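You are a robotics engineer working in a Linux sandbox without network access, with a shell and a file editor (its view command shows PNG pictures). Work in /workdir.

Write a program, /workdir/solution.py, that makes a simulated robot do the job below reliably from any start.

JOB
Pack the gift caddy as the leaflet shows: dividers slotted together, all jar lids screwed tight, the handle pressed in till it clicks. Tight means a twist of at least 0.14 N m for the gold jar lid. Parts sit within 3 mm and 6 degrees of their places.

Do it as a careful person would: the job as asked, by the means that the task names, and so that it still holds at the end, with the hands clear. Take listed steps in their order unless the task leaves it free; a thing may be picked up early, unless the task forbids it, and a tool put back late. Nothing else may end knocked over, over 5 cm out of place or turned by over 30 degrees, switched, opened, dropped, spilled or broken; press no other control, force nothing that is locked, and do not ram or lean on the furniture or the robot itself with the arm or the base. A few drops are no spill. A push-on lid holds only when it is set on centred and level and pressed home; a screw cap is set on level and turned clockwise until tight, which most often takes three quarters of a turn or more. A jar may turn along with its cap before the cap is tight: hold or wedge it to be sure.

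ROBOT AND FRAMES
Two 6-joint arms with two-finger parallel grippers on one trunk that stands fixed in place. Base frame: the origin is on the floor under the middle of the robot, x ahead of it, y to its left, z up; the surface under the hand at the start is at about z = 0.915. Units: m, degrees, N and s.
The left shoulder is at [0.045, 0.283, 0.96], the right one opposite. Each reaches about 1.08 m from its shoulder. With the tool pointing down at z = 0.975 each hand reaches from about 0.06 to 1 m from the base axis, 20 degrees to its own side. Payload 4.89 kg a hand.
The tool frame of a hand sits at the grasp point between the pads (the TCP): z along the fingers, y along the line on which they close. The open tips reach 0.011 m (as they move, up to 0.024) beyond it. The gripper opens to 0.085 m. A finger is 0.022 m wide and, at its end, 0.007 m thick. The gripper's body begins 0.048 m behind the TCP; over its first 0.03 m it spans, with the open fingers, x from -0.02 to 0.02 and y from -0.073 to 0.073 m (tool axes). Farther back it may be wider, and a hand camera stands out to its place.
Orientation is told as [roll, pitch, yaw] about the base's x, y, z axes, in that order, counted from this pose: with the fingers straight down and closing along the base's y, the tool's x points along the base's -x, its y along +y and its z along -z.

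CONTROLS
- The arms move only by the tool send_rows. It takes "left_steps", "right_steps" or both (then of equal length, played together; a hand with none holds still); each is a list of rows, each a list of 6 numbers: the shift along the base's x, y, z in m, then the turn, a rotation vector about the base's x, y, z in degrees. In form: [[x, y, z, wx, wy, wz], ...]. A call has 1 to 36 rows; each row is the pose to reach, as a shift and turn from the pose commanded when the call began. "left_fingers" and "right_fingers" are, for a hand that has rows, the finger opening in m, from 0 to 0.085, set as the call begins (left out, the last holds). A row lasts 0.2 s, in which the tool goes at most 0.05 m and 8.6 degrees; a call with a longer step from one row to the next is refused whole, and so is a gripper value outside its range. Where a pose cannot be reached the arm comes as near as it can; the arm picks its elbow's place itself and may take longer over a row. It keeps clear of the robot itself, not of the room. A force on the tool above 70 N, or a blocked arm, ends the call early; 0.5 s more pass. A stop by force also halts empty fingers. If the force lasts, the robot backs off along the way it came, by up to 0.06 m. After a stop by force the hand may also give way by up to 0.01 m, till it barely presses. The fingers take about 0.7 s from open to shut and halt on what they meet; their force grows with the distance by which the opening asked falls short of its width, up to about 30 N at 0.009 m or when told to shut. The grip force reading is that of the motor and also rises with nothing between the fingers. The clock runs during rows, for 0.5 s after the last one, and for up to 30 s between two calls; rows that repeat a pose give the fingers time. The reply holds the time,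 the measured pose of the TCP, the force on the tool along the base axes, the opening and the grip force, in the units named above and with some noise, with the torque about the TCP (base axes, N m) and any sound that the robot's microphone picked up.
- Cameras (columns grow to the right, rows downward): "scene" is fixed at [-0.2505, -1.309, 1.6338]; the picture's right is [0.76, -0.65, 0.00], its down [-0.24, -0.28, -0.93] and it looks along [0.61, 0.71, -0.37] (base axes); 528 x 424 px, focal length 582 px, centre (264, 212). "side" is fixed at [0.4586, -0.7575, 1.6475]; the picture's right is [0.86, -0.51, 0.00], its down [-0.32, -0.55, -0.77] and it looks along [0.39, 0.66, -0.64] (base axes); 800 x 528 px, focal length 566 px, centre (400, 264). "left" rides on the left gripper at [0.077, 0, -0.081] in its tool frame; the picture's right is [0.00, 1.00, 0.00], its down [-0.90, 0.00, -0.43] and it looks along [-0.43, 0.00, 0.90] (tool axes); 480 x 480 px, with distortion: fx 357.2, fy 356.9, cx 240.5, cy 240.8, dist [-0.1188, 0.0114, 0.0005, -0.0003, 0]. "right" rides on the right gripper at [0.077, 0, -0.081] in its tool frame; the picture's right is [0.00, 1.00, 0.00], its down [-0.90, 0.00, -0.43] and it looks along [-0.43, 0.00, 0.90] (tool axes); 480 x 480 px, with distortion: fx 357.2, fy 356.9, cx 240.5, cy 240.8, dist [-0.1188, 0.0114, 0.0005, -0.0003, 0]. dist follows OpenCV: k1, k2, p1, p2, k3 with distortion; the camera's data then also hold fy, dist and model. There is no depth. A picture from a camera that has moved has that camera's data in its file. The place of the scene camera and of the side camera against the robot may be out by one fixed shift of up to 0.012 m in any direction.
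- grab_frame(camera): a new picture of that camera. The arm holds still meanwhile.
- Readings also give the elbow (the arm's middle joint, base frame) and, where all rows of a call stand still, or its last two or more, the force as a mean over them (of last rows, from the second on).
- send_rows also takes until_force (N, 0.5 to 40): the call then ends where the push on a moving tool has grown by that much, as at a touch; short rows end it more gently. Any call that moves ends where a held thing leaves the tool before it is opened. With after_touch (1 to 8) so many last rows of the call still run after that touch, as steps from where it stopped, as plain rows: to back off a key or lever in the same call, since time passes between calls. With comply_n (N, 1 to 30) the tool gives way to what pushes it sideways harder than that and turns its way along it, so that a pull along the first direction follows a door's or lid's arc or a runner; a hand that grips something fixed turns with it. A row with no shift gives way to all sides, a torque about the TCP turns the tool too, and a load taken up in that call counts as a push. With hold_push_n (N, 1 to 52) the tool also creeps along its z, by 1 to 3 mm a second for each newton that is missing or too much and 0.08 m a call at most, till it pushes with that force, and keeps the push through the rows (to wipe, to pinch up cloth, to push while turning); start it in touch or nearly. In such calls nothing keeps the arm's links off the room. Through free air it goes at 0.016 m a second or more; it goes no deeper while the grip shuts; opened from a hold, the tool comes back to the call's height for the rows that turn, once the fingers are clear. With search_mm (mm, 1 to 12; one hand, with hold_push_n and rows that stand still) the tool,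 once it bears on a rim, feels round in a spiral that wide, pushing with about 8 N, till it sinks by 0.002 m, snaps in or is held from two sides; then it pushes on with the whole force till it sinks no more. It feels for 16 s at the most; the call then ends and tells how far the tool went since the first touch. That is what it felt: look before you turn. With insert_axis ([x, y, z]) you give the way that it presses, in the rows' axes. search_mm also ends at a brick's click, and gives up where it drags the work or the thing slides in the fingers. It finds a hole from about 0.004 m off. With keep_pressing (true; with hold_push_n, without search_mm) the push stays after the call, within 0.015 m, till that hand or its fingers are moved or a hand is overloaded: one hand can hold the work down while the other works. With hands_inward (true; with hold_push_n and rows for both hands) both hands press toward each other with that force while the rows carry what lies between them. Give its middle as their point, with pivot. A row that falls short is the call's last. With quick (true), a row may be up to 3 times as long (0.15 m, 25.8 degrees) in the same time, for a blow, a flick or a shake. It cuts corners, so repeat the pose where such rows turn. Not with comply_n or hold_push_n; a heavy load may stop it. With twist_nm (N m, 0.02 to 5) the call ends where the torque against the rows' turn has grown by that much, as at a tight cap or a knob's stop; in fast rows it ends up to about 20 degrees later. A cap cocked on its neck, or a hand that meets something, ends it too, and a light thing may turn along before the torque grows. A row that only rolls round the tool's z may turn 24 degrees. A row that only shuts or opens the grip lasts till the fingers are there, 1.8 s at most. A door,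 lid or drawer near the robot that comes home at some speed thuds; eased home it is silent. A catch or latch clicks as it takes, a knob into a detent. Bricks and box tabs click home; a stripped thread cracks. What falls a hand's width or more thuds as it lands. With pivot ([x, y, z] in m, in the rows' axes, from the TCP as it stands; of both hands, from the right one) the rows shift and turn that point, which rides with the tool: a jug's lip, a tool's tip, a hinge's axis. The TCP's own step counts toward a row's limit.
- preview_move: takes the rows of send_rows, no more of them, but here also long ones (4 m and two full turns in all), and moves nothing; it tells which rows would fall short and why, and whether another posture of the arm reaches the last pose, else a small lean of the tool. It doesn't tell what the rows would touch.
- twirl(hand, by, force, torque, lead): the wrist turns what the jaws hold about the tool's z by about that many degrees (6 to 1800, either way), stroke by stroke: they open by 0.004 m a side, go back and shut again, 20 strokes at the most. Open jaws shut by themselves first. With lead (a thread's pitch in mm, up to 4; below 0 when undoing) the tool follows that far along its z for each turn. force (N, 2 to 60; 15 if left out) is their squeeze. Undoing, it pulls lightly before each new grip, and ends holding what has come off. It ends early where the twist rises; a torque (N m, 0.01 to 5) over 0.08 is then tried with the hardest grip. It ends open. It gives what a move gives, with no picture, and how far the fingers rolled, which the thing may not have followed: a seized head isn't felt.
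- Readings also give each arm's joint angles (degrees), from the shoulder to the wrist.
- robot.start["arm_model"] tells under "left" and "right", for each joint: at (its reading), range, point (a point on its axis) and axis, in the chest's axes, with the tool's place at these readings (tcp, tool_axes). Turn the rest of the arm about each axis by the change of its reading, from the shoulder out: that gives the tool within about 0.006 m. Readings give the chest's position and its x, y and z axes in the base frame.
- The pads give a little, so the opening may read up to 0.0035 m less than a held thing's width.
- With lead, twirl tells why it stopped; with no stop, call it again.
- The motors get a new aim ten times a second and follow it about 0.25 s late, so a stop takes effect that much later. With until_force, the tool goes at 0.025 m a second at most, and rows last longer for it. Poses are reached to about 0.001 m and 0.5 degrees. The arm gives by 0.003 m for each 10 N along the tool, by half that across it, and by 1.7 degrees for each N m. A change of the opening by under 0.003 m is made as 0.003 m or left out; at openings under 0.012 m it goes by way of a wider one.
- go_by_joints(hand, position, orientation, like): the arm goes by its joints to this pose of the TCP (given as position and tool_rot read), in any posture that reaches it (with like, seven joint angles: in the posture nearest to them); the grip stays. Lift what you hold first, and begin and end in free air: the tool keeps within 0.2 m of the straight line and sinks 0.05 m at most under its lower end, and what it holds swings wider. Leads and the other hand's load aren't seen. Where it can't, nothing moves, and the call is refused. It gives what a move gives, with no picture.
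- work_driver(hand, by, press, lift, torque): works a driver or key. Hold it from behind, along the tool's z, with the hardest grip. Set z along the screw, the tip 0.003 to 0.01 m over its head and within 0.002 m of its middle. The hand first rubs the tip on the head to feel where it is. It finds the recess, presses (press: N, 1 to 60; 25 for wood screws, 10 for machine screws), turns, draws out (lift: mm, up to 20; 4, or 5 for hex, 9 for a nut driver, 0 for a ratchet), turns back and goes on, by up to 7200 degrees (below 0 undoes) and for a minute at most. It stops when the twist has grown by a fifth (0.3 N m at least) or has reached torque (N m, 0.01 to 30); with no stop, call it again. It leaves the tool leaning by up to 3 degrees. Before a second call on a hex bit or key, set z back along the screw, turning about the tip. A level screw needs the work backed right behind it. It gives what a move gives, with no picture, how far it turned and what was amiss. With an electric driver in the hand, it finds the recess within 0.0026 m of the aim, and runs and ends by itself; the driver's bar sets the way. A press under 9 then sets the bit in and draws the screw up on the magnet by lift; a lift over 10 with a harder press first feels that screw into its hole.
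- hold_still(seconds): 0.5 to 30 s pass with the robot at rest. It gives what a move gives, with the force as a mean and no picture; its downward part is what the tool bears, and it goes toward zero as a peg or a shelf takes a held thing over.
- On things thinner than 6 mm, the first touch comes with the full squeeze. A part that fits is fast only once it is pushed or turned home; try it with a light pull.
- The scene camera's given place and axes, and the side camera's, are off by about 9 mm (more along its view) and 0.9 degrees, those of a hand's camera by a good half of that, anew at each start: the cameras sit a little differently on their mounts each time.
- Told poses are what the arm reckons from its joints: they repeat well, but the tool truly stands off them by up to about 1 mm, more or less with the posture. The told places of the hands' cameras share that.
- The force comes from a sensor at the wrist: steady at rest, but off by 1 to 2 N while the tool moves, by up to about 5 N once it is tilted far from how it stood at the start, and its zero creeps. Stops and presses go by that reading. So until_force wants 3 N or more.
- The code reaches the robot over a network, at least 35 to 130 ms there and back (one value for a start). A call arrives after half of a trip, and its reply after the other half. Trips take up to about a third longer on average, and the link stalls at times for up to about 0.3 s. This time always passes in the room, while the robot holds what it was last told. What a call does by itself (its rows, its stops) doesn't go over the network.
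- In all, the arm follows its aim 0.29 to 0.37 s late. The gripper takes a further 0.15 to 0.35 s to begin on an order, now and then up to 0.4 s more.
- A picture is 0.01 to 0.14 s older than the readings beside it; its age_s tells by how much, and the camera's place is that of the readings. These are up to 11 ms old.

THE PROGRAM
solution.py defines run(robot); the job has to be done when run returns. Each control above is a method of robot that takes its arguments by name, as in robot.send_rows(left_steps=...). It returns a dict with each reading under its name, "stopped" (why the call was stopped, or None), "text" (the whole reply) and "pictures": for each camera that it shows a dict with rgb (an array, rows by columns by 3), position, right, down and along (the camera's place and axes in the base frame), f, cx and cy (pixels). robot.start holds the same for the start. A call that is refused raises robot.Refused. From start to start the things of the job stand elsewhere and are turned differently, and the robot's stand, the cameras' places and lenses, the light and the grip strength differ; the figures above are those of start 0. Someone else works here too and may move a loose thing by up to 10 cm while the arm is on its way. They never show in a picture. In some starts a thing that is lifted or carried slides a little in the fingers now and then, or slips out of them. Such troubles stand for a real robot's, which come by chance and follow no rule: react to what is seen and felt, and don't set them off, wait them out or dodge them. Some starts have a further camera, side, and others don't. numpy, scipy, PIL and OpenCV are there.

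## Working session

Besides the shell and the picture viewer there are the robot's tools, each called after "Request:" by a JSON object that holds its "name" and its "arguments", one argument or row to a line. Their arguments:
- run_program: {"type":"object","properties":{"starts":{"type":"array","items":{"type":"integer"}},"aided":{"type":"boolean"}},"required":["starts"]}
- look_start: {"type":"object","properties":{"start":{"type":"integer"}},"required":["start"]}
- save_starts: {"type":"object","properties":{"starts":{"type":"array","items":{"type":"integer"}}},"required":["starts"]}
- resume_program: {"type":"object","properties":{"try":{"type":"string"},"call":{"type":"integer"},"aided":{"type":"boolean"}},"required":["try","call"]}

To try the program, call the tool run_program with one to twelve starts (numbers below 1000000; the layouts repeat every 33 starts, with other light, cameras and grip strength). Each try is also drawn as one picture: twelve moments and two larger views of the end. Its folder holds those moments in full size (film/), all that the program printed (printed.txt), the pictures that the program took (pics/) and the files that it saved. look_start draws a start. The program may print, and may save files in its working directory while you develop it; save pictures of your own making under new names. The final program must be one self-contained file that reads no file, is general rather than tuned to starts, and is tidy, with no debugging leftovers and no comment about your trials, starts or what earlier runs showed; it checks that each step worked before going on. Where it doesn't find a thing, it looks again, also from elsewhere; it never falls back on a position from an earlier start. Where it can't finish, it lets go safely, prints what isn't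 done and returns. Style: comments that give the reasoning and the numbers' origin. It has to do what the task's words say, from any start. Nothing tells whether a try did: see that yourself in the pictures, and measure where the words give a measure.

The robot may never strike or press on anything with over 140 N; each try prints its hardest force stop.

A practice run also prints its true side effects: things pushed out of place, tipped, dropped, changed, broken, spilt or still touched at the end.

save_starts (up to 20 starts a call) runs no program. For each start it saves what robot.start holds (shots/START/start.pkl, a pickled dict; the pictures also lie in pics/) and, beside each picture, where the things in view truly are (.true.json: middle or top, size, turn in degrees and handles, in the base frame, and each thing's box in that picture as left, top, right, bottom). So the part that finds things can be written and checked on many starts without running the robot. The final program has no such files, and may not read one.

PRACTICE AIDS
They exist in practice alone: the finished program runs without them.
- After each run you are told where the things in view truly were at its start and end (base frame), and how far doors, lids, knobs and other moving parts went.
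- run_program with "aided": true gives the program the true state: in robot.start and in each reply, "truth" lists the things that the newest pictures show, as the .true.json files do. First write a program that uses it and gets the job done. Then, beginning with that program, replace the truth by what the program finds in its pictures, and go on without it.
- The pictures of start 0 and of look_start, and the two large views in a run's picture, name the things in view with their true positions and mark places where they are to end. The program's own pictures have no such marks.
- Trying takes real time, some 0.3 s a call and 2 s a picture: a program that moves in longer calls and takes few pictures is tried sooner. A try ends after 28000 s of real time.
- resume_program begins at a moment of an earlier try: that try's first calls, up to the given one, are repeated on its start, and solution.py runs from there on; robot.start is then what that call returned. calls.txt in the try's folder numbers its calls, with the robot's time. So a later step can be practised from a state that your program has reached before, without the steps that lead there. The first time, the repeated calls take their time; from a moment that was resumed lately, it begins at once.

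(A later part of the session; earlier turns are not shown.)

```bash
cd /workdir; cat dev/p20_view.py dev/p30_shapes.py dev/p40_fit.py
```

```text
# ---------------------------------------------------------------------------------------------
# Pictures
# ---------------------------------------------------------------------------------------------

# Each camera's colours are scaled so that the counter comes out as COUNTER_RGB. A colour is a list
# of boxes in the logarithms of (brightness, red / green, blue / green), with 20 added to each
# channel against the grain; the boxes span what lit and shaded faces show in the hand cameras.
COUNTER_RGB = vec(190, 160, 125)
COLOURS = {
    "pine": [((4.0, 5.15), (0.24, 0.45), (-0.72, -0.30))],
    "card": [((3.5, 5.0), (0.42, 0.90), (-0.25, 0.30))],
    "walnut": [((3.5, 4.58), (0.12, 0.48), (-0.45, 0.02))],
    "gold": [((4.2, 5.8), (0.05, 0.39), (-1.40, -0.55)), ((5.3, 6.0), (-0.30, 0.25), (-0.70, 0.25))],
    "tea": [((4.0, 5.4), (-0.60, 0.06), (0.13, 0.90))],
    "cocoa": [((4.0, 5.3), (-0.90, -0.17), (-0.32, 0.12))],
    "maple": [((3.9, 4.90), (0.36, 0.80), (-1.30, -0.20))],
    "honey": [((4.5, 5.3), (0.10, 0.34), (-2.20, -0.62))],
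    "strawberry": [((3.9, 5.0), (0.58, 1.60), (-0.40, 0.10))],
    "apricot": [((4.48, 5.3), (0.37, 0.66), (-2.20, -0.45))],
    "blueberry": [((3.7, 4.75), (0.12, 0.65), (0.07, 0.80))],
    "mint": [((3.9, 5.0), (-0.60, -0.04), (-1.20, -0.35))],
    "heart": [((3.7, 5.2), (0.62, 1.80), (-0.50, 0.25))],
}


class View:
    """A hand camera's picture with the geometry to go between pixels and the base frame."""

    def __init__(self, shot, arm):
        self.rgb = np.asarray(shot["rgb"])[..., :3].astype(np.uint8)
        self.told_p = np.array(shot["position"], float)
        axes = np.array([shot["right"], shot["down"], shot["along"]], float).T
        self.told_axes = Rotation.from_matrix(axes).as_matrix()
        self.K = vec([shot["f"], 0, shot["cx"]], [0, shot["fy"], shot["cy"]], [0, 0, 1])
        self.dist = np.array(shot["dist"], float)
        self.tool_p, self.tool_R, self.width = arm.p, arm.R, arm.width
        self.set_mount(arm.mount)
        self.gain, self.weight = arm.gain, 1.0
        self.clear = self.outside_fingers()
        # For edges: brightness, and colour differences that shadows and speckle hardly change.
        smooth = cv2.GaussianBlur(self.rgb.astype(np.float32), (0, 0), 0.7)
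        self.smooth = np.round(smooth).astype(np.uint8)
        r, g, b = np.moveaxis(np.log(smooth + 25), -1, 0)
        self.tones = np.dstack([smooth.mean(-1), 120 * (r - g), 90 * (b - g)]).astype(np.float32)

    def set_mount(self, mount):
        self.p = self.told_p + self.told_axes @ mount[:3]
        self.axes = self.told_axes @ turn(mount[3:])

    def move(self, by):
        self.p, self.axes = by(self.p), by.R @ self.axes

    def project(self, points):
        """Pixels of points; those far outside the lens's field come out off the picture."""
        c = (points - self.p) @ self.axes
        depth = np.maximum(c[..., 2], 1e-3)
        x, y = c[..., 0] / depth, c[..., 1] / depth
        r2 = np.minimum(x * x + y * y, 2.0)
        k1, k2, p1, p2, k3 = self.dist
        radial = 1 + r2 * (k1 + r2 * (k2 + r2 * k3))
        u = x * radial + 2 * p1 * x * y + p2 * (r2 + 2 * x * x)
        v = y * radial + 2 * p2 * x * y + p1 * (r2 + 2 * y * y)
        return np.stack([u * self.K[0, 0] + self.K[0, 2], v * self.K[1, 1] + self.K[1, 2]], -1)

    def rays(self, pixels):
        flat = cv2.undistortPointsIter(np.array(pixels, float).reshape(-1, 1, 2), self.K, self.dist,
                                       None, None, (cv2.TERM_CRITERIA_COUNT, 12, 0))[:, 0]
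        return np.c_[flat, np.ones(len(flat))] @ self.axes.T

    def on_level(self, pixels, z):
        """Where the pixels' rays meet the level plane at height z."""
        rays = self.rays(pixels)
        return self.p + rays * ((z - self.p[2]) / np.minimum(rays[:, 2:], -1e-3))

    def outside_fingers(self):
        """Mask of the pixels that the camera's own gripper leaves free."""
        hidden = np.zeros(self.rgb.shape[:2], np.uint8)
        tip = tip_reach(self.width)
        # Cuts through a finger, as the pictures show it: (behind the tip, half width, thickness).
        cuts = [(0.0, 0.011, 0.007), (0.007, 0.011, 0.012), (0.028, 0.013, 0.016),
                (0.042, 0.019, 0.030), (0.065, 0.019, 0.050), (0.085, 0.019, 0.060)]
        for side in (-1, 1):
            for pair in zip(cuts, cuts[1:]):
                corners = vec(*[(x * half, side * (self.width / 2 + y * thick), tip - back)
                                for back, half, thick in pair for x in (-1, 1) for y in (0, 1)])
                pixels = self.project(self.tool_p + corners @ self.tool_R.T)
                cv2.fillConvexPoly(hidden, cv2.convexHull(np.round(pixels).astype(np.int32)), 1)
        return (cv2.dilate(hidden, np.ones((7, 7), np.uint8)) == 0).astype(np.float32)

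    def without(self, things):
        """A copy that takes no notice of the pixels that cover any of these sets of points."""
        view = copy.copy(self)
        view.clear = self.clear.copy()
        for points in things:
            pixels = np.clip(self.project(points), -2000, 2000).round().astype(np.int32)
            cv2.fillConvexPoly(view.clear, cv2.convexHull(pixels), 0)
        return view

    def sample(self, image, pixels):
        """Bilinear values of a picture-sized array at pixels of any shape; 0 outside."""
        flat = np.clip(pixels, -9, 2000).reshape(-1, 2).astype(np.float32)
        padded = np.pad(flat, ((0, -len(flat) % 512), (0, 0))).reshape(-1, 512, 2)
        values = cv2.remap(image, padded, None, cv2.INTER_LINEAR)
        return values.reshape(-1, *image.shape[2:])[:len(flat)].reshape(pixels.shape[:-1] + image.shape[2:])

    def sees(self, points):
        return self.sample(self.clear, self.project(points)) > 0.99

    def likeness(self, colour, pixels):
        """How well the pixels fit one of COLOURS, from 0 to 1."""
        r, g, b = np.moveaxis(self.sample(self.smooth, pixels) * np.float32(self.gain) + 20, -1, 0)
        values = np.log([(r + g + b) / 3, r / g, b / g])
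        fits = [np.prod([np.clip(0.5 + np.minimum(v - lo, hi - v) / soft, 0, 1)
                         for v, (lo, hi), soft in zip(values, box, (0.25, 0.1, 0.14))], 0)
                for box in COLOURS[colour]]
        return np.max(fits, 0)


def level_grid(centre, half, step, z):
    """Points of a level square, indexed [x, y]."""
    ticks = np.arange(-half, half + step / 2, step)
    x, y = np.meshgrid(centre[0] + ticks, centre[1] + ticks, indexing="ij")
    return np.stack([x, y, np.full_like(x, z)], -1)


def speckle(view, grid):
    """The picture laid onto a grid with only its fine pattern left, and where it is valid."""
    pixels = view.project(grid)
    grey = np.log(view.sample(view.rgb.mean(-1, dtype=np.float32), pixels) + 10)
    fine = cv2.GaussianBlur(grey, (0, 0), 1.0) - cv2.GaussianBlur(grey, (0, 0), 5.0)
    return fine, view.sample(view.clear, pixels) > 0.99


def peak_offset(a, b, c):
    """Where a parabola through three equally spaced values peaks, from the middle one."""
    return np.clip(0.5 * (a - c) / np.minimum(a - 2 * b + c, -1e-9), -0.5, 0.5)


def speckle_matches(one, other, grid, search):
    """Pixel pairs that show the same spot of the counter in two views."""
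    (a, a_valid), (b, b_valid) = speckle(one, grid), speckle(other, grid)
    half, pairs = 20, []
    edge = half + search
    for i in range(edge, len(grid) - edge, 24):
        for j in range(edge, len(grid) - edge, 24):
            patch = np.s_[i - half:i + half + 1, j - half:j + half + 1]
            # Speckle is faint; a strong pattern is the edge of something that stands up.
            if not (a_valid[patch].all() and b_valid[patch].all()) or np.abs(a[patch]).max() > 0.2:
                continue
            score = cv2.matchTemplate(b[i - edge:i + edge + 1, j - edge:j + edge + 1], a[patch],
                                      cv2.TM_CCOEFF_NORMED)
            r, c = np.unravel_index(score.argmax(), score.shape)
            if score[r, c] > 0.65 and 0 < r < 2 * search and 0 < c < 2 * search:
                shift = vec(r - search + peak_offset(*score[r - 1:r + 2, c]),
                            c - search + peak_offset(*score[r, c - 1:c + 2]), 0)
                pairs.append([grid[i, j], grid[i, j] + shift * (grid[1, 0, 0] - grid[0, 0, 0])])
    pairs = np.array(pairs).reshape(-1, 2, 3)
    return one.project(pairs[:, 0]), other.project(pairs[:, 1])


def solve_mount(views):
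    """The camera's offset on its mount: the one with which all views lay the counter's speckle
    on the same spots. Returns it with the remaining misfit (m) and the number of matches."""
    centre = np.mean([v.tool_p for v in views], 0)
    grid = level_grid(centre, 0.15, 0.0006, COUNTER)
    x = np.zeros(7)                                   # shift, turn, height of the counter
    spread = vec(0.005, 0.005, 0.005, 0.6, 0.6, 0.6, 0.001)     # the task's error figures
    for search in (34, 6):                            # 20 mm covers twice the mount's error
        sets = [(a, b, *speckle_matches(a, b, grid, search))
                for k, a in enumerate(views) for b in views[k + 1:]]
        sets = [s for s in sets if len(s[2])]
        if sum(len(s[2]) for s in sets) < 60:
            return x[:6], np.inf, 0

        def misfit(x):
            for v in views:
                v.set_mount(x[:6])
            gaps = [(a.on_level(pa, COUNTER + x[6]) - b.on_level(pb, COUNTER + x[6]))[:, :2]
                    for a, b, pa, pb in sets]
            return np.r_[np.concatenate(gaps).ravel() / 0.0002, x / spread]

        x = least_squares(misfit, x, loss="soft_l1", x_scale=spread).x
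        gaps = misfit(x)[:-7] * 0.0002
    return x[:6], float(np.median(np.abs(gaps))), len(gaps) // 2


def counter_gain(views):
    """The factors that bring the counter under the views' tools to COUNTER_RGB."""
    grid = level_grid(np.mean([v.tool_p for v in views], 0), 0.1, 0.005, COUNTER).reshape(-1, 3)
    seen = [v.sample(v.rgb, v.project(grid[v.sees(grid)])) for v in views]
    return COUNTER_RGB / np.median(np.concatenate(seen), 0)


# ---------------------------------------------------------------------------------------------
# Shapes. Each stands on z = 0 of its own frame; labels and the caddy's heart face its -y.
# ---------------------------------------------------------------------------------------------

class Boxes:
    """A shape made of boxes, each given as (x0, x1, y0, y1, z0, z1) in mm."""

    def __init__(self, boxes, spacing=0.004):
        boxes = np.array(boxes, float) / 1000
        self.lo, self.hi = boxes[:, 0::2], boxes[:, 1::2]
        self.height = self.hi[:, 2].max()
        self.middle = (self.lo.min(0) + self.hi.max(0)) / 2
        self.radius = np.linalg.norm(self.hi.max(0) - self.middle)
        points, tangents, faces = [], [], []
        eye = np.eye(3)
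        for lo, hi in zip(self.lo, self.hi):
            mid, half = (lo + hi) / 2, (hi - lo) / 2
            ticks = [(np.arange(n) + 0.5) / n * 2 - 1 for n in np.ceil(2 * half / spacing).astype(int)]
            for k in range(3):
                i, j = (k + 1) % 3, (k + 2) % 3
                for a in (-1, 1):
                    for b in (-1, 1):
                        line = mid + half * (a * eye[i] + b * eye[j] + ticks[k][:, None] * eye[k])
                        # Where another box touches, the edge is no outer edge of the whole.
                        line = line[~self.inside(line + 1e-4 * (a * eye[i] - b * eye[j]))
                                    & ~self.inside(line - 1e-4 * (a * eye[i] - b * eye[j]))]
                        points.append(line)
                        tangents.append(np.tile(eye[k], (len(line), 1)))
                    u, v = [g.reshape(-1, 1) for g in np.meshgrid(ticks[i][::2], ticks[j][::2])]
                    faces.append(mid + half * (a * eye[k] + u * eye[i] + v * eye[j]))
        self.points, self.tangents = np.concatenate(points), np.concatenate(tangents)
        self.faces = np.concatenate(faces)
        self.hull = np.array([corner for box in boxes for corner in itertools.product(*box.reshape(3, 2))])

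    def inside(self, points):
        return ((points[..., None, :] > self.lo) & (points[..., None, :] < self.hi)).all(-1).any(-1)

    def distance(self, points):
        """From each point to the nearest box; below 0 inside."""
        out = np.maximum(self.lo - points[:, None], points[:, None] - self.hi)
        return (np.linalg.norm(np.maximum(out, 0), axis=-1) + np.minimum(out.max(-1), 0)).min(-1)

    def hides(self, points, eye):
        """Whether the shape lies between each point and the eye (slab test)."""
        ray = (eye - points)[:, None] + 1e-12
        t0, t1 = (self.lo + 5e-5 - points[:, None]) / ray, (self.hi - 5e-5 - points[:, None]) / ray
        enter, leave = np.minimum(t0, t1).max(-1), np.maximum(t0, t1).min(-1)
        return ((enter < leave) & (leave > 0) & (enter < 1)).any(-1)

    def edges(self, eye):
        shown = ~self.hides(self.points, eye)
        return self.points[shown], self.tangents[shown]


class Turned:
    """A round shape, given by its outline as (radius, height) in mm from the foot to the top.
    The rings listed in `marked` show as edges even where they are not on the silhouette."""

    def __init__(self, outline, marked, spacing=0.003):
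        self.outline, self.marked, self.spacing = np.array(outline, float) / 1000, marked, spacing
        self.height = self.outline[:, 1].max()
        self.middle = vec(0, 0, self.height / 2)
        self.radius = np.linalg.norm(self.outline - self.middle[1:], axis=1).max()
        closed = np.r_[[[0, self.outline[0, 1]]], self.outline, [[0, self.outline[-1, 1]]]]
        self.strips = list(zip(closed, closed[1:]))
        self.normals = [unit(vec(b[1] - a[1], a[0] - b[0])) for a, b in self.strips]
        self.faces = np.concatenate([self.ring(*(a + (b - a) * t), 2 * spacing)[0] for a, b in self.strips
                                     for t in self.ticks(a, b, 2 * spacing)])
        self.points = self.hull = np.concatenate([self.ring(r, z, 0.004)[0] for r, z in self.outline])

    @staticmethod
    def ticks(a, b, spacing):
        count = int(np.ceil(np.linalg.norm(b - a) / spacing))
        return (np.arange(count) + 0.5) / count

    @staticmethod
    def ring(r, z, spacing):
        angle = np.linspace(0, 2 * np.pi, int(np.ceil(2 * np.pi * r / spacing)), endpoint=False)
        c, s = np.cos(angle), np.sin(angle)
        return np.c_[r * c, r * s, z + 0 * c], np.c_[-s, c, 0 * c]

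    def inside(self, points):
        radius = np.interp(points[..., 2], self.outline[:, 1], self.outline[:, 0], 0, 0)
        return np.hypot(points[..., 0], points[..., 1]) < radius - 2e-4

    def distance(self, points):
        """From each point to the cylinder round the shape; below 0 inside."""
        return np.maximum(np.hypot(points[:, 0], points[:, 1]) - self.outline[:, 0].max(),
                          np.abs(points[:, 2] - self.middle[2]) - self.middle[2])

    def hides(self, points, eye):
        ray = eye - points
        ray /= np.linalg.norm(ray, axis=1, keepdims=True)
        nearest = ((self.middle - points) * ray).sum(1, keepdims=True)
        steps = np.maximum(nearest + np.linspace(-0.6, 0.6, 50) * max(self.height, 0.05), 0.002)
        return self.inside(points[:, None] + steps[..., None] * ray[:, None]).any(1)

    def edges(self, eye):
        points, tangents = [], []
        for k, (r, z) in enumerate(self.outline):
            ring, along = self.ring(r, z, self.spacing)
            facing = [((eye - ring) * np.c_[ring[:, :2] / r * n[0], n[1] + 0 * ring[:, 2]]).sum(1) > 0
                      for n in self.normals[k:k + 2]]
            keep = (facing[0] | facing[1]) if k in self.marked else (facing[0] ^ facing[1])
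            points.append(ring[keep])
            tangents.append(along[keep])
        for (a, b), n in zip(self.strips[1:-1], self.normals[1:-1]):
            # The rays graze a cone where its normal is square to them.
            grazing = (n @ a - n[1] * eye[2]) / (n[0] * np.hypot(eye[0], eye[1]) + 1e-12)
            for sign in (-1, 1) if abs(grazing) < 1 else ():
                out = heading(bearing(eye) + sign * np.degrees(np.arccos(grazing)))
                line = a + (b - a) * self.ticks(a, b, self.spacing)[:, None]
                points.append(line[:, :1] * out + line[:, 1:] * UP)
                tangents.append(np.tile(unit((b - a)[0] * out + (b - a)[1] * UP), (len(line), 1)))
        points, tangents = np.concatenate(points), np.concatenate(tangents)
        shown = ~self.hides(points, eye)
        return points[shown], tangents[shown]


class Cup(Turned):
    """A round shape that is open at its foot, with walls of 1.8 mm. From that side, its inner
    rim and the far edge of its floor show as well."""

    def edges(self, eye):
        points, tangents = super().edges(eye)
        if eye[2] >= 0:
            return points, tangents
        radius, depth = self.outline[-1] - 0.0018
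        floor, along = self.ring(radius, depth, self.spacing)
        mouth = floor + (eye - floor) * depth / (depth - eye[2])
        shown = np.hypot(mouth[:, 0], mouth[:, 1]) < radius - 0.002
        return np.r_[points, floor[shown], floor[shown] * [1, 1, 0]], np.r_[tangents, along[shown], along[shown]]


def mirrored(*boxes):
    """The boxes with their mirror images in x and y, each once."""
    return sorted({(*sorted((a * x0, a * x1)), *sorted((b * y0, b * y1)), z0, z1)
                   for x0, x1, y0, y1, z0, z1 in boxes for a in (-1, 1) for b in (-1, 1)})


# Sizes in mm, measured in rectified hand camera pictures.
CADDY = Boxes(mirrored((-128.6, 128.6, -66.8, 66.8, 0, 8),            # floor
                       (-128.6, 128.6, 60.2, 66.8, 8, 50.3),          # long walls
                       (120.15, 128.6, -60.2, 60.2, 8, 50.3),         # end walls
                       (120.15, 128.6, -16, 16, 50.3, 117.2),         # uprights
                       (120.15, 128.6, 6.4, 16, 117.2, 134.6)))       # their forks
LONG = Boxes(mirrored((-119, 119, -1.5, 1.5, 0, 21), (1.9, 58.1, -1.5, 1.5, 21, 42),
                      (61.9, 119, -1.5, 1.5, 21, 42)), 0.003)
SHORT = Boxes(mirrored((-59, 59, -1.5, 1.5, 21, 41.8), (2, 59, -1.5, 1.5, 0, 21)), 0.003)
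HANDLE = Boxes(mirrored((-130.2, 130.2, -5.8, 5.8, 0.5, 14), (130.2, 134, -10.3, 10.3, 0, 15)), 0.003)
TIN = Boxes([(-22, 22, -22, 22, 0, 63.3), (-23, 23, -23, 23, 63.3, 74.5)], 0.003)
# A jar's clear neck (39.5 mm across, up to 66 mm) hardly shows; the jam inside it does.
JAR = Turned([(21.4, 0), (23.4, 3), (23.4, 47.7), (19.75, 53.4), (17.3, 53.5), (17.3, 59)], (3, 5))
JAR_GLASS = Turned([(23.5, 0), (23.5, 50), (19.75, 54.4), (19.75, 66)], (3,))
BOTTLE = Turned([(20.8, 0), (22.8, 3), (22.8, 51), (10, 70), (10, 76.5), (12, 76.6), (12, 90.3)], (5, 6))
LID = Cup([(22.7, 0), (22.7, 12.6)], (0, 1))

# ---------------------------------------------------------------------------------------------
# Fitting shapes to pictures
# ---------------------------------------------------------------------------------------------

EDGE_STEP = 5.0     # tone change per pixel that counts as half an edge; grain gives about 1 to 2


def in_sight(points, view, others):
    """Which points the view has in its field, and hidden by none of the (shape, pose) pairs."""
    keep = view.sees(points)
    rays = view.p - points
    rays /= np.linalg.norm(rays, axis=1, keepdims=True)
    for shape, pose in others:
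        if shape.inside(pose.local(view.p)):      # the camera's own hand, masked already
            continue
        offset = pose(shape.middle) - points
        near = keep & ((offset ** 2).sum(1) - (offset * rays).sum(1) ** 2 < shape.radius ** 2)
        if near.any():
            keep[near] = ~shape.hides(pose.local(points[near]), pose.local(view.p))
    return keep


def shown_edges(shape, pose, view, others=()):
    """Points and directions, in the shape's frame, of the edges that the view should show."""
    points, tangents = shape.edges(pose.local(view.p))
    keep = in_sight(pose(points), view, others)
    return points[keep], tangents[keep]


def edge_normals(view, points, tangents):
    """Pixels of edge points with the unit vectors along and across the edge in the picture."""
    pixels = view.project(points)
    along = view.project(points + 1e-4 * tangents) - pixels
    along /= np.linalg.norm(along, axis=1, keepdims=True) + 1e-12
    return pixels, along, along[:, ::-1] * [1, -1]


def nearest_edges(view, points, tangents, reach):
    """Seeks the picture's edge within `reach` pixels across each model edge.
    Gives the pixel found, the direction across the edge and a weight from 0 to 1."""
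    pixels, along, across = edge_normals(view, points, tangents)
    offsets = np.arange(-reach - 1, reach + 1.25, 0.5)
    strip = (pixels[:, None, None] + offsets[:, None, None] * across[:, None, None]
             + np.arange(-2, 2.1)[:, None] * along[:, None, None])
    profile = view.sample(view.tones, strip).mean(2)
    strength = np.linalg.norm(profile[:, 2:] - profile[:, :-2], axis=-1)
    middle, offsets = strength[:, 1:-1], offsets[2:-2]
    peaks = (middle >= strength[:, :-2]) & (middle >= strength[:, 2:])
    merit = peaks * np.sqrt(middle) * np.exp(-0.5 * (offsets / (0.8 * reach)) ** 2)
    rows, best = np.arange(len(points)), merit.argmax(1)
    shift = offsets[best] + 0.5 * peak_offset(*[strength[rows, best + k] for k in range(3)])
    found = middle[rows, best] * peaks[rows, best]
    return pixels + shift[:, None] * across, across, found ** 2 / (found ** 2 + EDGE_STEP ** 2)


def varied(pose, frame, x):
    """The pose turned about the frame's axes by x[3:], and shifted along them by x[:3]."""
    return pose.turned(frame.R @ x[3:], frame.p).moved(frame.R @ x[:3])


def fit(shape, guess, views, spread, others=(), reaches=(5, 3, 2, 2), frame=None):
    """Moves the pose till the shape's edges lie on the pictures' edges. `spread` says how far the
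    guess may be off: along each axis of the frame in m, and about each in degrees.
    Gives the pose and the share of its shown edges that the pictures bear out."""
    spread, frame = np.array(spread, float), frame or Pose(guess(shape.middle))
    x, support = np.zeros(6), 0.0

    def posed(x):
        return varied(guess, frame, x)

    for k, reach in enumerate(reaches):
        pose = posed(x)
        if k % 2 == 0:          # what is hidden changes little from one round to the next
            shown = [(view, *shown_edges(shape, pose, view, others)) for view in views]
        seen = [(view, points, *nearest_edges(view, pose(points), tangents @ pose.R.T, reach))
                for view, points, tangents in shown if len(points) >= 5]
        if not seen:
            return guess, 0.0
        weight = np.concatenate([s[4] for s in seen])
        trust = np.concatenate([np.full(len(s[1]), s[0].weight) for s in seen])

        def gaps(x):
            pose = posed(x)
            return np.concatenate([((v.project(pose(q)) - at) * across).sum(1) for v, q, at, across, _ in seen])

        # The steps are so small that the gaps are linear in them.
        gap, start = gaps(x), x
        slope = np.stack([(gaps(x + step) - gap) / step.sum() for step in np.diag([1e-5] * 3 + [1e-2] * 3)], 1) * spread
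        for _ in range(4):
            left = gap + slope @ ((x - start) / spread)
            # Neighbouring edge points err together, so each counts as if good to 2 pixels only.
            w = trust * weight / (1 + (left / (0.25 * reach)) ** 2) / 2.0 ** 2
            x = x - spread * np.linalg.solve(np.einsum("ni,n,nj->ij", slope, w, slope) + np.eye(6),
                                             (w * left) @ slope + x / spread)
        support = float(np.mean(weight * (np.abs(gaps(x)) < 1.2)))
    return posed(x), support



def lengthwise(shape, pose, views, others, span):
    """A fit hardly notices a shift along a long shape, so the edges that run across it are tried
    at every half millimetre within the span."""
    shifts = np.arange(-span, span + 1e-4, 0.0005)
    merit = -np.abs(shifts)         # decides only where none of those edges is in sight
    for view in views:
        points, tangents = shown_edges(shape, pose, view, others)
        across = np.abs(tangents[:, 0]) < 0.5
        if across.any():
            moved = np.concatenate([points[across] + [shift, 0, 0] for shift in shifts])
            pixels, _, normal = edge_normals(view, pose(moved), np.tile(tangents[across] @ pose.R.T, (len(shifts), 1)))
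            step = ((view.sample(view.tones, pixels + normal / 2) - view.sample(view.tones, pixels - normal / 2)) ** 2).sum(1)
            merit += view.weight * (step / (step + 4 * EDGE_STEP ** 2)).reshape(len(shifts), -1).sum(1)
    return pose.moved(shifts[merit.argmax()] * pose.R[:, 0])
```

```bash
cd /workdir; cat lg.sh; ./lg.sh 024_start0 170 | tail -150
```

```text
#!/bin/bash
cat /workdir/runs/$1*/log.txt | grep -v -e 'side caddy' -e 'own caddy' -e 'force on the tool changed' -e ' miss ' | cut -c1-${2:-150}
#236 down [0.6846 0.1013 0.514 ] [ 0.  -0.8  0.8]
#241 packed tea tin r=0.83 [ 0.5565 -0.0003  0.9238] 89.4 t0.1 err [ 0.5 -0.3  0. ] 0.4 tilt 0
#241 seat error [ 0.7477 -0.3106  0.    ] 0.8016
#241 ==== step 8 t 563.1000 cpu 31
#241 plan maple syrup 1.1600 right [-0. -0. -8.  0.] [-10.  -1.  -8.   0.] 0
#243 hover maple syrup r=0.64 [ 0.9197 -0.2349  0.924 ] -0.0 t0.0 err [-0.3 -0.9 -0.9] 85.0 tilt 0
#247 grip maple syrup 0.0237 t 578.0000
#251   SOUND heard: thud
#252 TROUBLE the maple syrup was dropped (test) at 45/48 [ 0.5561 -0.0606  0.9989] t 592.8000
#259 rivals [(0.71, 0, 113), (0.12, 90, -1), (0.44, 163, 49), (0.33, 180, 42), (0.34, 161, 44), (0.41, 163, 46), (0.4, 157, 44), (0.38, 158, 42), (0.29, 180, 40), (0.08, 
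#259  maple syrup r=0.71 [ 0.5564 -0.0617  0.924 ] 0.0 t0.0 err [-0.6 -0.7  0.1] 88.0 tilt 0
#259 plan maple syrup 0.4500 right [-30.  -0.   0.   0.] [-30.   0.   0.  -0.] 0
#261 hover maple syrup r=0.77 [ 0.5563 -0.0609  0.924 ] 0.0 t0.0 err [-0.7  0.1  0.2] 88.0 tilt 0
#265 grip maple syrup 0.0237 t 629.2000
#269 held maple syrup r=0.52 [-0.9  0.8  0.8]
#269 held maple syrup r=0.52 [ 0.5555 -0.0605  0.9791] 0.5 t0.3 err [-0.3 -0.3 -0.7] 87.5 tilt 0
#273 down [-0.2372 -0.0244  0.3415] [ 0.8 -0.6  0.8]
#278 packed maple syrup r=0.88 [ 0.5566 -0.0614  0.924 ] 0.2 t0.1 err [ 0.6 -1.5  0.2] 88.2 tilt 0
#278 seat error [ 0.6072 -0.6783  0.    ] 0.0000
#278 ==== step 9 t 656.3000 cpu 41
#278 plan honey 1.0700 right [-10.  -1.  -8.   0.] [40.  5. -6.  0.] 0
#280 hover honey r=0.63 [ 0.9171 -0.4005  0.924 ] -0.0 t0.0 err [ 0.1 -0.5 -0.9] -97.0 tilt 0
#284 grip honey 0.0240 t 671.5000
#288   SOUND heard: thud
#289 TROUBLE the honey was dropped (test) at 57/63 [0.5553 0.1199 1.0448] t 689.4000
#296 rivals [(0.12, 0, -99), (0.12, 90, -99), (0.21, 14, 20), (0.2, 25, 16), (0.24, 145, 23), (0.25, 151, 23), (0.24, 170, 24), (0.2, 29, 16), (0.06, 180, -18), (0.06, 90
#296  honey r=0.24 [0.5481 0.1254 1.0195] 122.5 t170.2 err [ 1.8  0.8 -9. ] -8.5 tilt 56
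#296 plan honey 7.2700 left [ 52.  21. -15.   0.] [-10.   9.  53.  -0.] 90
#298 hover honey r=0.05 [0.5507 0.1254 1.0172] 123.0 t168.8 err [  5.1  -1.  -11.1] -8.0 tilt 56
#298 TROUBLE the honey is not where it was [0.5481 0.1254 1.0195] t 736.0000
#304 rivals [(0.18, 0, 15), (0.11, 90, -3), (0.6, 123, 78), (0.27, 13, 32), (0.19, 16, 13), (0.61, 123, 78), (0.78, 56, 139), (0.22, 144, 17), (0.1, 180, -9), (0.05, 90, 
#304  honey r=0.78 [0.5787 0.12   0.9577] -103.4 t56.0 err [ 0.2  0.7 -1. ] 125.6 tilt 56
#304 plan honey 4.8500 left [ -3.   2. -32.   0.] [-70.  23.   8.  -0.] 0
#306 hover honey r=0.84 [0.5779 0.1197 0.9585] -103.6 t55.7 err [-0.4  0.6 -0.1] 125.4 tilt 56
#310 grip honey 0.0237 t 771.3000
#315 held honey r=0.68 [-0.3  1.8 -0. ]
#315 held honey r=0.68 [0.5558 0.1203 0.9795] -179.9 t0.2 err [-0.4  0.3  0.7] 98.1 tilt 0
#319 down [0.4278 0.1441 0.9139] [ 0.  -0.2  1.2]
#324 packed honey r=0.83 [0.5544 0.1219 0.9239] -179.8 t0.0 err [-0.6  0.9  0. ] 98.2 tilt 0
#324 seat error [-0.1479  1.1066  0.    ] 0.0000
#324 ==== step 10 t 802.5000 cpu 88
#324 plan strawberry jar 0.0100 right [-0.  0. -0.  0.] [30.  0.  0. -0.] 0
#326 hover strawberry jar r=0.62 [ 0.8533 -0.3457  0.924 ] -0.0 t0.0 err [ 0.3 -0.7 -3.5] 85.0 tilt 0
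#330 grip strawberry jar 0.0397 t 817.1000
#334   SOUND heard: thud
#335 TROUBLE the strawberry jar was dropped (test) at 44/46 [ 0.6162 -0.0594  0.9851] t 834.1000
#344 rivals [(0.31, 0, 47), (0.24, 90, 19), (0.54, 0, 81), (0.47, 152, 32), (0.56, 0, 84), (0.57, 0, 85), (0.46, 180, 34), (0.54, 0, 83), (0.2, 180, 13), (0.17, 90, 8), (
#344  strawberry jar r=0.57 [ 0.6115 -0.0649  0.924 ] 60.9 t0.0 err [-0.5 -0.9 -2.5] 113.9 tilt 0
#344 plan strawberry jar 0.4800 right [51.  0. -0.  0.] [30.  0.  0. -0.] 0
#346 hover strawberry jar r=0.45 [ 0.6117 -0.0652  0.9242] 63.9 t0.1 err [-0.3 -1.2 -2.3] 116.9 tilt 0
#350 grip strawberry jar 0.0387 t 871.2000
#354 held strawberry jar r=0.50 [0.  0.4 0.3]
#354 held strawberry jar r=0.50 [ 0.6162 -0.0606  0.9791] 40.2 t0.1 err [-0.8 -0.5 -2.4] 117.2 tilt 0
#358 down [-0.0956  0.8589  1.2427] [-0.3 -0.8  0.5]
#363 packed strawberry jar r=0.46 [ 0.6175 -0.0607  0.9243] 44.8 t0.3 err [ 0.5 -0.9 -2.2] 120.8 tilt 0
#363 seat error [ 0.6353 -0.2536  0.    ] 0.0000
#363 ==== step 11 t 895.7000 cpu 99
#363 plan apricot jar 0.0000 right [10. -0. -0.  0.] [30.  0.  0. -0.] 0
#365 hover apricot jar r=0.55 [ 0.8414 -0.2067  0.924 ] 0.8 t0.0 err [ 0.4 -0.7 -3.5] 85.8 tilt 0
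#369 grip apricot jar 0.0397 t 909.9000
#373 TROUBLE the apricot jar was dropped (test) at 22/23 [0.6172 0.0002 0.9798] t 919.5000
#382 rivals [(0.21, 0, 31), (0.09, 90, -12), (0.47, 180, 60), (0.45, 180, 56), (0.45, 180, 58), (0.48, 180, 63), (0.21, 0, 30), (0.21, 92, 28), (0.42, 180, 55), (0.18, 90
#382  apricot jar r=0.48 [ 0.7383 -0.0002  0.981 ] 21.2 t180.0 
#382 plan apricot jar 8.0200 right [ 71.  34. -12.   0.] [10. -9. 53.  0.] 90
#385 hover apricot jar r=0.51 [ 0.7392 -0.0003  0.9808] 21.7 t179.9 
#389 grip apricot jar 0.0467 t 977.2000
#402 rivals [(0.09, 0, -15), (0.24, 90, 32), (0.31, 89, 45), (0.15, 46, -12), (0.14, 88, 6), (0.14, 41, -17), (0.14, 47, -14), (0.11, 42, -25), (0.1, 180, -8), (0.14, 90,
#402  apricot jar r=0.31 [ 0.5979 -0.261   0.9353] 101.9 t88.7 err [10.   1.6 -2. ] 1.9 tilt 90
#402 plan apricot jar 7.8000 right [  7. -10.  43.   0.] [ -0.  -0. -45.   0.] 0
#405 hover apricot jar r=0.40 [ 0.5966 -0.2623  0.9333] 103.8 t87.9 err [ 8.6  0.7 -3.6] 3.8 tilt 90
#409 grip apricot jar 0.0467 t 1037.1000
#414 plan apricot jar 0.0000 right [ 0.  0. -0.  0.] [30.  0.  0. -0.] 0
#416 hover apricot jar r=0.12 [ 0.6209 -0.2589  0.9151] 160.8 t0.0 err [ 6.9  1.1 -3.4] -17.2 tilt 180
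#416 TROUBLE the apricot jar is not where it was [ 0.6198 -0.2602  0.915 ] t 1052.9000
#422 rivals [(0.19, 0, 27), (0.08, 90, -15), (0.52, 180, 67), (0.55, 180, 69), (0.52, 180, 65), (0.3, 8, 67), (0.53, 180, 68), (0.54, 180, 68), (0.2, 180, 17), (0.07, 90,
#422  apricot jar r=0.55 [ 0.6142 -0.2604  0.981 ] 19.9 t180.0 err [ 0.2 -0.4  3.5] -158.1 tilt 180
#422 plan apricot jar 7.7400 right [ -0.  -0. -36.   0.] [10. -9. 53.  0.] 90
#425 hover apricot jar r=0.40 [ 0.6141 -0.2605  0.9808] 20.4 t179.9 err [ 0.1 -0.5  3.3] -157.6 tilt 180
#429 grip apricot jar 0.0467 t 1098.8000
#441 rivals [(0.1, 0, -12), (0.31, 90, 47), (0.45, 89, 87), (0.31, 95, 47), (0.3, 91, 43), (0.16, 39, -8), (0.13, 49, -17), (0.12, 40, -23), (0.08, 180, -12), (0.16, 90, 
#441  apricot jar r=0.45 [ 0.6508 -0.2583  0.9361] 102.5 t89.4 err [ 3.1  0.2 -1.6] 179.5 tilt 90
#441 plan apricot jar 34.3000 left [-170.   17.  -63.    0.] [-20.  -8. -23.   0.] 0
#445 TROUBLE the left arm did not get to [ 0.56 -0.28  1.09]: None [ 0.6508 -0.2583  0.9361] t 1149.8000
#453 rivals [(0.1, 0, -13), (0.3, 90, 46), (0.35, 92, 53), (0.29, 146, 14), (0.09, 0, -17), (0.16, 95, 11), (0.33, 90, 50), (0.16, 60, -7), (0.07, 180, -15), (0.15, 90, 1
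#453  apricot jar r=0.35 [ 0.6001 -0.2696  0.9369] -84.5 t92.0 err [ 9.9  1.6 -2.1] -7.5 tilt 90
#453 plan apricot jar 8.2000 right [13. -7. 47.  0.] [  0.   0. -45.   0.] 0
#456 hover apricot jar r=0.30 [ 0.5929 -0.2716  0.9331] -74.4 t88.8 err [ 2.7 -0.4 -4.3] 2.6 tilt 90
#460 grip apricot jar 0.0464 t 1196.8000
#466 plan apricot jar 0.0000 right [-0.  0. -0.  0.] [30.  0.  0. -0.] 0
#468 hover apricot jar r=0.14 [ 0.6203 -0.259   0.9151] -19.3 t0.0 err [ 7.3  1.  -3.4] 151.7 tilt 180
#468 TROUBLE the apricot jar is not where it was [ 0.62   -0.2598  0.915 ] t 1215.1000
#474 rivals [(0.17, 0, 19), (0.08, 90, -18), (0.48, 180, 62), (0.49, 180, 64), (0.18, 0, 23), (0.17, 0, 21), (0.17, 0, 20), (0.48, 180, 63), (0.17, 180, 13), (0.04, 90, -
#474  apricot jar r=0.49 [ 0.6133 -0.2605  0.981 ] 30.8 t180.0 err [ 0.3 -0.5  3.5] -158.2 tilt 180
#474 plan apricot jar 7.7400 right [  1.   0. -36.   0.] [10. -9. 53.  0.] 90
#477 hover apricot jar r=0.39 [ 0.6133 -0.2602  0.981 ] 30.8 t180.0 err [ 0.3 -0.2  3.5] -158.2 tilt 180
#481 grip apricot jar 0.0464 t 1261.2000
#493 rivals [(0.1, 0, -13), (0.26, 90, 37), (0.49, 89, 95), (0.35, 96, 52), (0.28, 90, 41), (0.13, 88, 3), (0.17, 45, -5), (0.13, 20, -19), (0.09, 180, -10), (0.16, 90, 1
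#493  apricot jar r=0.49 [ 0.6485 -0.2555  0.9362] 99.4 t89.4 err [ 3.4 -0.4 -1.5] 179.4 tilt 90
#493 plan apricot jar 7.7300 right [  8.   9. -34.   0.] [-0.  0. 54. -0.] 0
#496 hover apricot jar r=0.40 [ 0.6483 -0.2555  0.9379] 99.9 t90.2 err [ 3.3 -0.6 -0.1] 179.9 tilt 90
#500 grip apricot jar 0.0467 t 1314.9000
#506 plan apricot jar 0.0000 right [ 0.  0. -0.  0.] [30.  0.  0. -0.] 0
#508 hover apricot jar r=0.38 [ 0.6211 -0.2597  0.915 ] 80.8 t0.1 err [ 0.1 -0.8 -3.5] 88.8 tilt 0
#512 grip apricot jar 0.0397 t 1342.6000
#516 held apricot jar r=0.48 [-0.4 -0.6  0.9]
#516 held apricot jar r=0.48 [ 0.6172 -0.0001  0.9794] 110.1 t0.1 err [ 0.3 -0.1 -3.1] 89.1 tilt 1
#520 down [ 0.1632  0.4971 -0.5726] [ 1.3 -0.6  0.8]
#525 packed apricot jar r=0.48 [0.6167 0.0007 0.924 ] 114.8 t0.2 err [ 0.6 -0.4 -2.5] 93.8 tilt 0
#525 seat error [0.2102 0.7254 0.    ] 0.0000
#525 ==== step 12 t 1372.9000 cpu 226
#525 plan blueberry jar 0.0100 right [-10.   0.   0.  -0.] [40.  0.  0. -0.] 0
#527 hover blueberry jar r=0.49 [ 0.8494 -0.4434  0.9241] 3.0 t0.1 err [-0.7 -0.5 -3.4] -174.0 tilt 0
#531 grip blueberry jar 0.0400 t 1387.9000
#536 TROUBLE the blueberry jar was dropped (test) at 41/44 [0.6322 0.0595 0.979 ] t 1402.4000
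#545 rivals [(0.1, 0, -7), (0.37, 90, 52), (0.19, 149, 0), (0.17, 136, -3), (0.38, 91, 52), (0.39, 90, 54), (0.2, 144, 2), (0.4, 92, 54), (0.07, 180, -17), (0.17, 90, 16)
#545  blueberry jar r=0.39 [0.7187 0.0491 0.9385] -135.5 t90.0 err [-3.9  2.  -0.5] -18.5 tilt 90
#545 plan blueberry jar 11.5400 right [-20.  32.  25.  -0.] [-20. -18. -51.   0.] 0
#549 hover blueberry jar r=0.62 [0.7196 0.048  0.9385] -135.7 t90.0 err [-3.1  0.7 -0.5] -18.7 tilt 90
#553 grip blueberry jar 0.0467 t 1453.0000
#560 TROUBLE the right arm did not get to [0.59 0.27 1.09]: None [0.6204 0.2595 0.9158] t 1471.0000
#565 TROUBLE the right arm did not get to [0.59 0.27 1.09]: None [0.6204 0.2595 0.9158] t 1476.2000
#570 TROUBLE the right arm did not get to [0.59 0.27 1.09]: None [0.6204 0.2595 0.9158] t 1481.3000
SKIP ('TROUBLE', Trouble('the right arm did not get to [0.59 0.27 1.09]: None'), array([0.6204, 0.2595, 0.9158]), 't', 1486.4)
#578 ==== step 13 t 1489.7000 cpu 242
#578 plan mint jar 0.2400 right [-0.  0.  0. -0.] [-30.   0.   0.  -0.] 0
#580 TROUBLE the right arm did not get to [0.59 0.27 1.09]: None [ 0.847  -0.2758  0.924 ] t 1491.7000
#585 TROUBLE the right arm did not get to [0.59 0.27 1.09]: None [ 0.847  -0.2758  0.924 ] t 1497.0000
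#590 TROUBLE the right arm did not get to [0.59 0.27 1.09]: None [ 0.847  -0.2758  0.924 ] t 1501.8000
SKIP ('TROUBLE', Trouble('the right arm did not get to [0.59 0.27 1.09]: None'), array([ 0.847 , -0.2758,  0.924 ]), 't', 1506.5)
#598 ==== step 14 t 1509.4000 cpu 243
#598 plan lid 1 0.0900 right [-20.   0.   0.  -0.] [30.  0.  0. -0.] 0
#600 TROUBLE the right arm did not get to [0.59 0.27 1.09]: None [ 0.7749 -0.2819  0.924 ] t 1511.5000
ABORT ('TROUBLE', Trouble('the right arm did not get to [0.59 0.27 1.09]: None'), array([ 0.7749, -0.2819,  0.924 ]), 't', 1516.2)
#605  of the above exception, another exception occurred:

Traceback (most recent call last):
  File "solution.py", line 1945, in run
    try: step()
         ~~~~^^
  File "solution.py", line 1858, in <lambda>
    return [self.begin, *[lambda part=part: self.attempt(part) for part in [self.caddy, *contents, *again, handle]], self.end]
                                            ~~~~~~~~~~~~^^^^^^
  File "solution.py", line 1840, in attempt
    say("TROUBLE", trouble, part.pose.p if part.pose else None, "t", self.link.reply["t"])
    ~~~^^^^^^^^^^^^^^^^^^^^^^^^^^^^^^^^^^^^^^^^^^^^^^^^^^^^^^^^^^^^^^^^^^^^^^^^^^^^^^^^^^^
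  File "solution.py", line 1894, in say
    if _T[0]>MAXT: _L.write('ABORT '+str(w)+'\n'); _L.flush(); raise RuntimeError('too many troubles')
                                                               ^^^^^^^^^^^^^^^^^^^^^^^^^^^^^^^^^^^^^^^
RuntimeError: too many troubles
```

```bash
cd /workdir; awk '/^#556 /,/^#563 /' runs/024_start0/replies.txt | grep -v -e '^left_' -e chest | cut -c1-260; echo ------; awk '/^#442 /,/^#446 /' runs/024_start0/replies.txt | grep -v -e '^right_' -e chest | cut -c1-260
```

```text
#556 send_rows {'right_steps': 7, 'until_force': 4.0}
t: 1465.6
right_position: [0.6096, 0.2635, 0.959]
right_tool_rot: [0.0, -54.3, -20.2]
right_wrist_force: [0.6, -1.9, 4.2]
right_ft_torque: [0.24, 0.19, 0.1]
right_width: 0.0467
right_gripper_force: 29.5
right_joint angles: [54.8, 57.4, 0.0, 50.8, 127.9, 141.7, 65.5]
right_elbow: [0.2612, -0.1231, 1.1889]
right joints allow a turn about the tool's z of: [110.0, -240.0]
#557 send_rows {'right_steps': 2, 'right_fingers': 0.0537}
t: 1466.9
right_position: [0.6097, 0.2633, 0.9575]
right_tool_rot: [0.3, -54.0, -20.0]
right_wrist_force: [1.2, -1.4, 1.7]
right_mean force: [1.24, -1.2, 2.39]
right_ft_torque: [0.25, 0.22, 0.14]
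right_width: 0.0541
right_gripper_force: 0.0
right_joint angles: [54.8, 57.2, 0.0, 51.4, 128.8, 141.2, 64.9]
right_elbow: [0.26, -0.1241, 1.1901]
right joints allow a turn about the tool's z of: [110.0, -240.0]
#558 send_rows {'right_steps': 5}
t: 1468.6
right_position: [0.5906, 0.2702, 0.9718]
right_tool_rot: [0.2, -54.0, -20.0]
right_wrist_force: [0.8, -1.3, 1.9]
right_ft_torque: [0.24, 0.2, 0.12]
right_width: 0.0541
right_gripper_force: 0.1
right_joint angles: [56.1, 55.9, 0.0, 51.4, 125.9, 141.7, 67.0]
right_elbow: [0.2501, -0.1239, 1.199]
right joints allow a turn about the tool's z of: [100.0, -240.0]
#559 send_rows {'right_steps': 5}
t: 1470.1
right_position: [0.5905, 0.2705, 1.0801]
right_tool_rot: [0.2, -54.0, -20.0]
right_wrist_force: [1.5, -1.2, 1.5]
right_ft_torque: [0.22, 0.21, 0.08]
right_width: 0.0541
right_gripper_force: 0.1
right_joint angles: [56.1, 52.1, 0.0, 42.3, 112.9, 141.7, 67.0]
right_elbow: [0.2411, -0.1379, 1.2207]
right hand out of reach, approached as far as the arm can: row 4 (row 4: the arm would meet the other arm; short by 0.01 m and 0.0 degrees)
right joints allow a turn about the tool's z of: [100.0, -240.0]
#560 send_rows {'right_steps': 2}
t: 1471.0
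right_position: [0.5904, 0.2706, 1.0799]
right_tool_rot: [0.2, -54.0, -20.0]
right_wrist_force: [1.5, -1.1, 1.6]
right_ft_torque: [0.21, 0.23, 0.06]
right_width: 0.0541
right_gripper_force: 0.1
right_joint angles: [56.2, 52.1, 0.0, 42.3, 113.0, 141.7, 67.0]
right_elbow: [0.2411, -0.1371, 1.221]
right hand out of reach, approached as far as the arm can: row 1 (row 1: the arm would meet the other arm; short by 0.01 m and 0.0 degrees)
right joints allow a turn about the tool's z of: [100.0, -240.0]
#561 send_rows {'right_steps': 2, 'right_fingers': 0.0611}
t: 1472.5
right_position: [0.5904, 0.2706, 1.0799]
right_tool_rot: [0.2, -54.0, -20.0]
right_wrist_force: [1.6, -1.1, 1.7]
right_mean force: [1.62, -1.1, 1.6]
right_ft_torque: [0.22, 0.25, 0.07]
right_width: 0.0611
right_gripper_force: 0.0
right_joint angles: [56.2, 52.1, 0.0, 42.3, 113.0, 141.7, 67.0]
right_elbow: [0.2411, -0.1371, 1.221]
right joints allow a turn about the tool's z of: [100.0, -240.0]
#562 send_rows {'right_steps': 2}
t: 1473.4
right_position: [0.5904, 0.2706, 1.0799]
right_tool_rot: [0.2, -54.0, -20.0]
right_wrist_force: [1.4, -1.2, 1.5]
right_ft_torque: [0.22, 0.22, 0.09]
right_width: 0.0611
right_gripper_force: 0.1
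right_joint angles: [56.2, 52.1, 0.0, 42.3, 113.0, 141.7, 67.0]
right_elbow: [0.2411, -0.1371, 1.221]
right hand out of reach, approached as far as the arm can: row 1 (row 1: the arm would meet the other arm; short by 0.01 m and 0.0 degrees)
right joints allow a turn about the tool's z of: [100.0, -240.0]
#563 send_rows {'right_steps': 2}
------
#442 send_rows {'right_steps': 13, 'right_fingers': 0.085}
t: 1140.1
left_position: [0.4601, 0.4198, 1.1996]
left_tool_rot: [0.1, -0.3, -0.3]
left_wrist_force: [0.2, 0.8, 1.1]
left_ft_torque: [-0.14, 0.06, -0.02]
left_width: 0.0851
left_gripper_force: 0.1
left_joint angles: [-19.5, -15.0, 0.0, 94.6, 79.9, 90.0, -19.8]
left_elbow: [-0.0409, 0.377, 1.3711]
right joints allow a turn about the tool's z of: [190.0, -150.0]
#443 send_rows {'left_steps': 31, 'left_fingers': 0.085}
t: 1147.0
left_position: [0.5339, -0.1249, 1.1146]
left_tool_rot: [33.7, 40.4, -119.6]
left_wrist_force: [-0.2, -1.5, 1.9]
left_ft_torque: [0.0, 0.26, 0.11]
left_width: 0.0851
left_gripper_force: 0.1
left_joint angles: [52.0, 25.6, 0.0, 82.1, 133.5, 135.2, -91.2]
left_elbow: [0.167, 0.2711, 1.3431]
left joints allow a turn about the tool's z of: [80.0, -260.0]
#444 send_rows {'left_steps': 13}
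t: 1148.9
left_position: [0.5474, -0.2241, 1.0983]
left_tool_rot: [15.2, 58.6, -147.9]
left_wrist_force: [0.5, -2.3, 2.4]
left_ft_torque: [0.0, 0.38, 0.25]
left_width: 0.0851
left_gripper_force: 0.0
left_joint angles: [57.5, 40.5, 0.0, 65.8, 134.3, 145.3, -113.8]
left_elbow: [0.2021, 0.1831, 1.283]
left hand out of reach, approached as far as the arm can: row 6 (row 6: the arm would meet the robot's body; short by 0.015 m and 4.0 degrees)
left joints allow a turn about the tool's z of: [60.0, -290.0]
#445 send_rows {'left_steps': 5}
t: 1149.8
left_position: [0.5475, -0.224, 1.0984]
left_tool_rot: [15.3, 58.5, -147.8]
left_wrist_force: [0.5, -2.1, 2.6]
left_ft_torque: [-0.01, 0.41, 0.24]
left_width: 0.0851
left_gripper_force: 0.1
left_joint angles: [57.5, 40.5, 0.0, 65.9, 134.3, 145.2, -113.8]
left_elbow: [0.202, 0.184, 1.2831]
left hand out of reach, approached as far as the arm can: row 1 (row 1: the arm would meet the robot's body; short by 0.011 m and 3.0 degrees)
left joints allow a turn about the tool's z of: [60.0, -290.0]
#446 send_rows {'left_steps': 30, 'left_fingers': 0.085}
```

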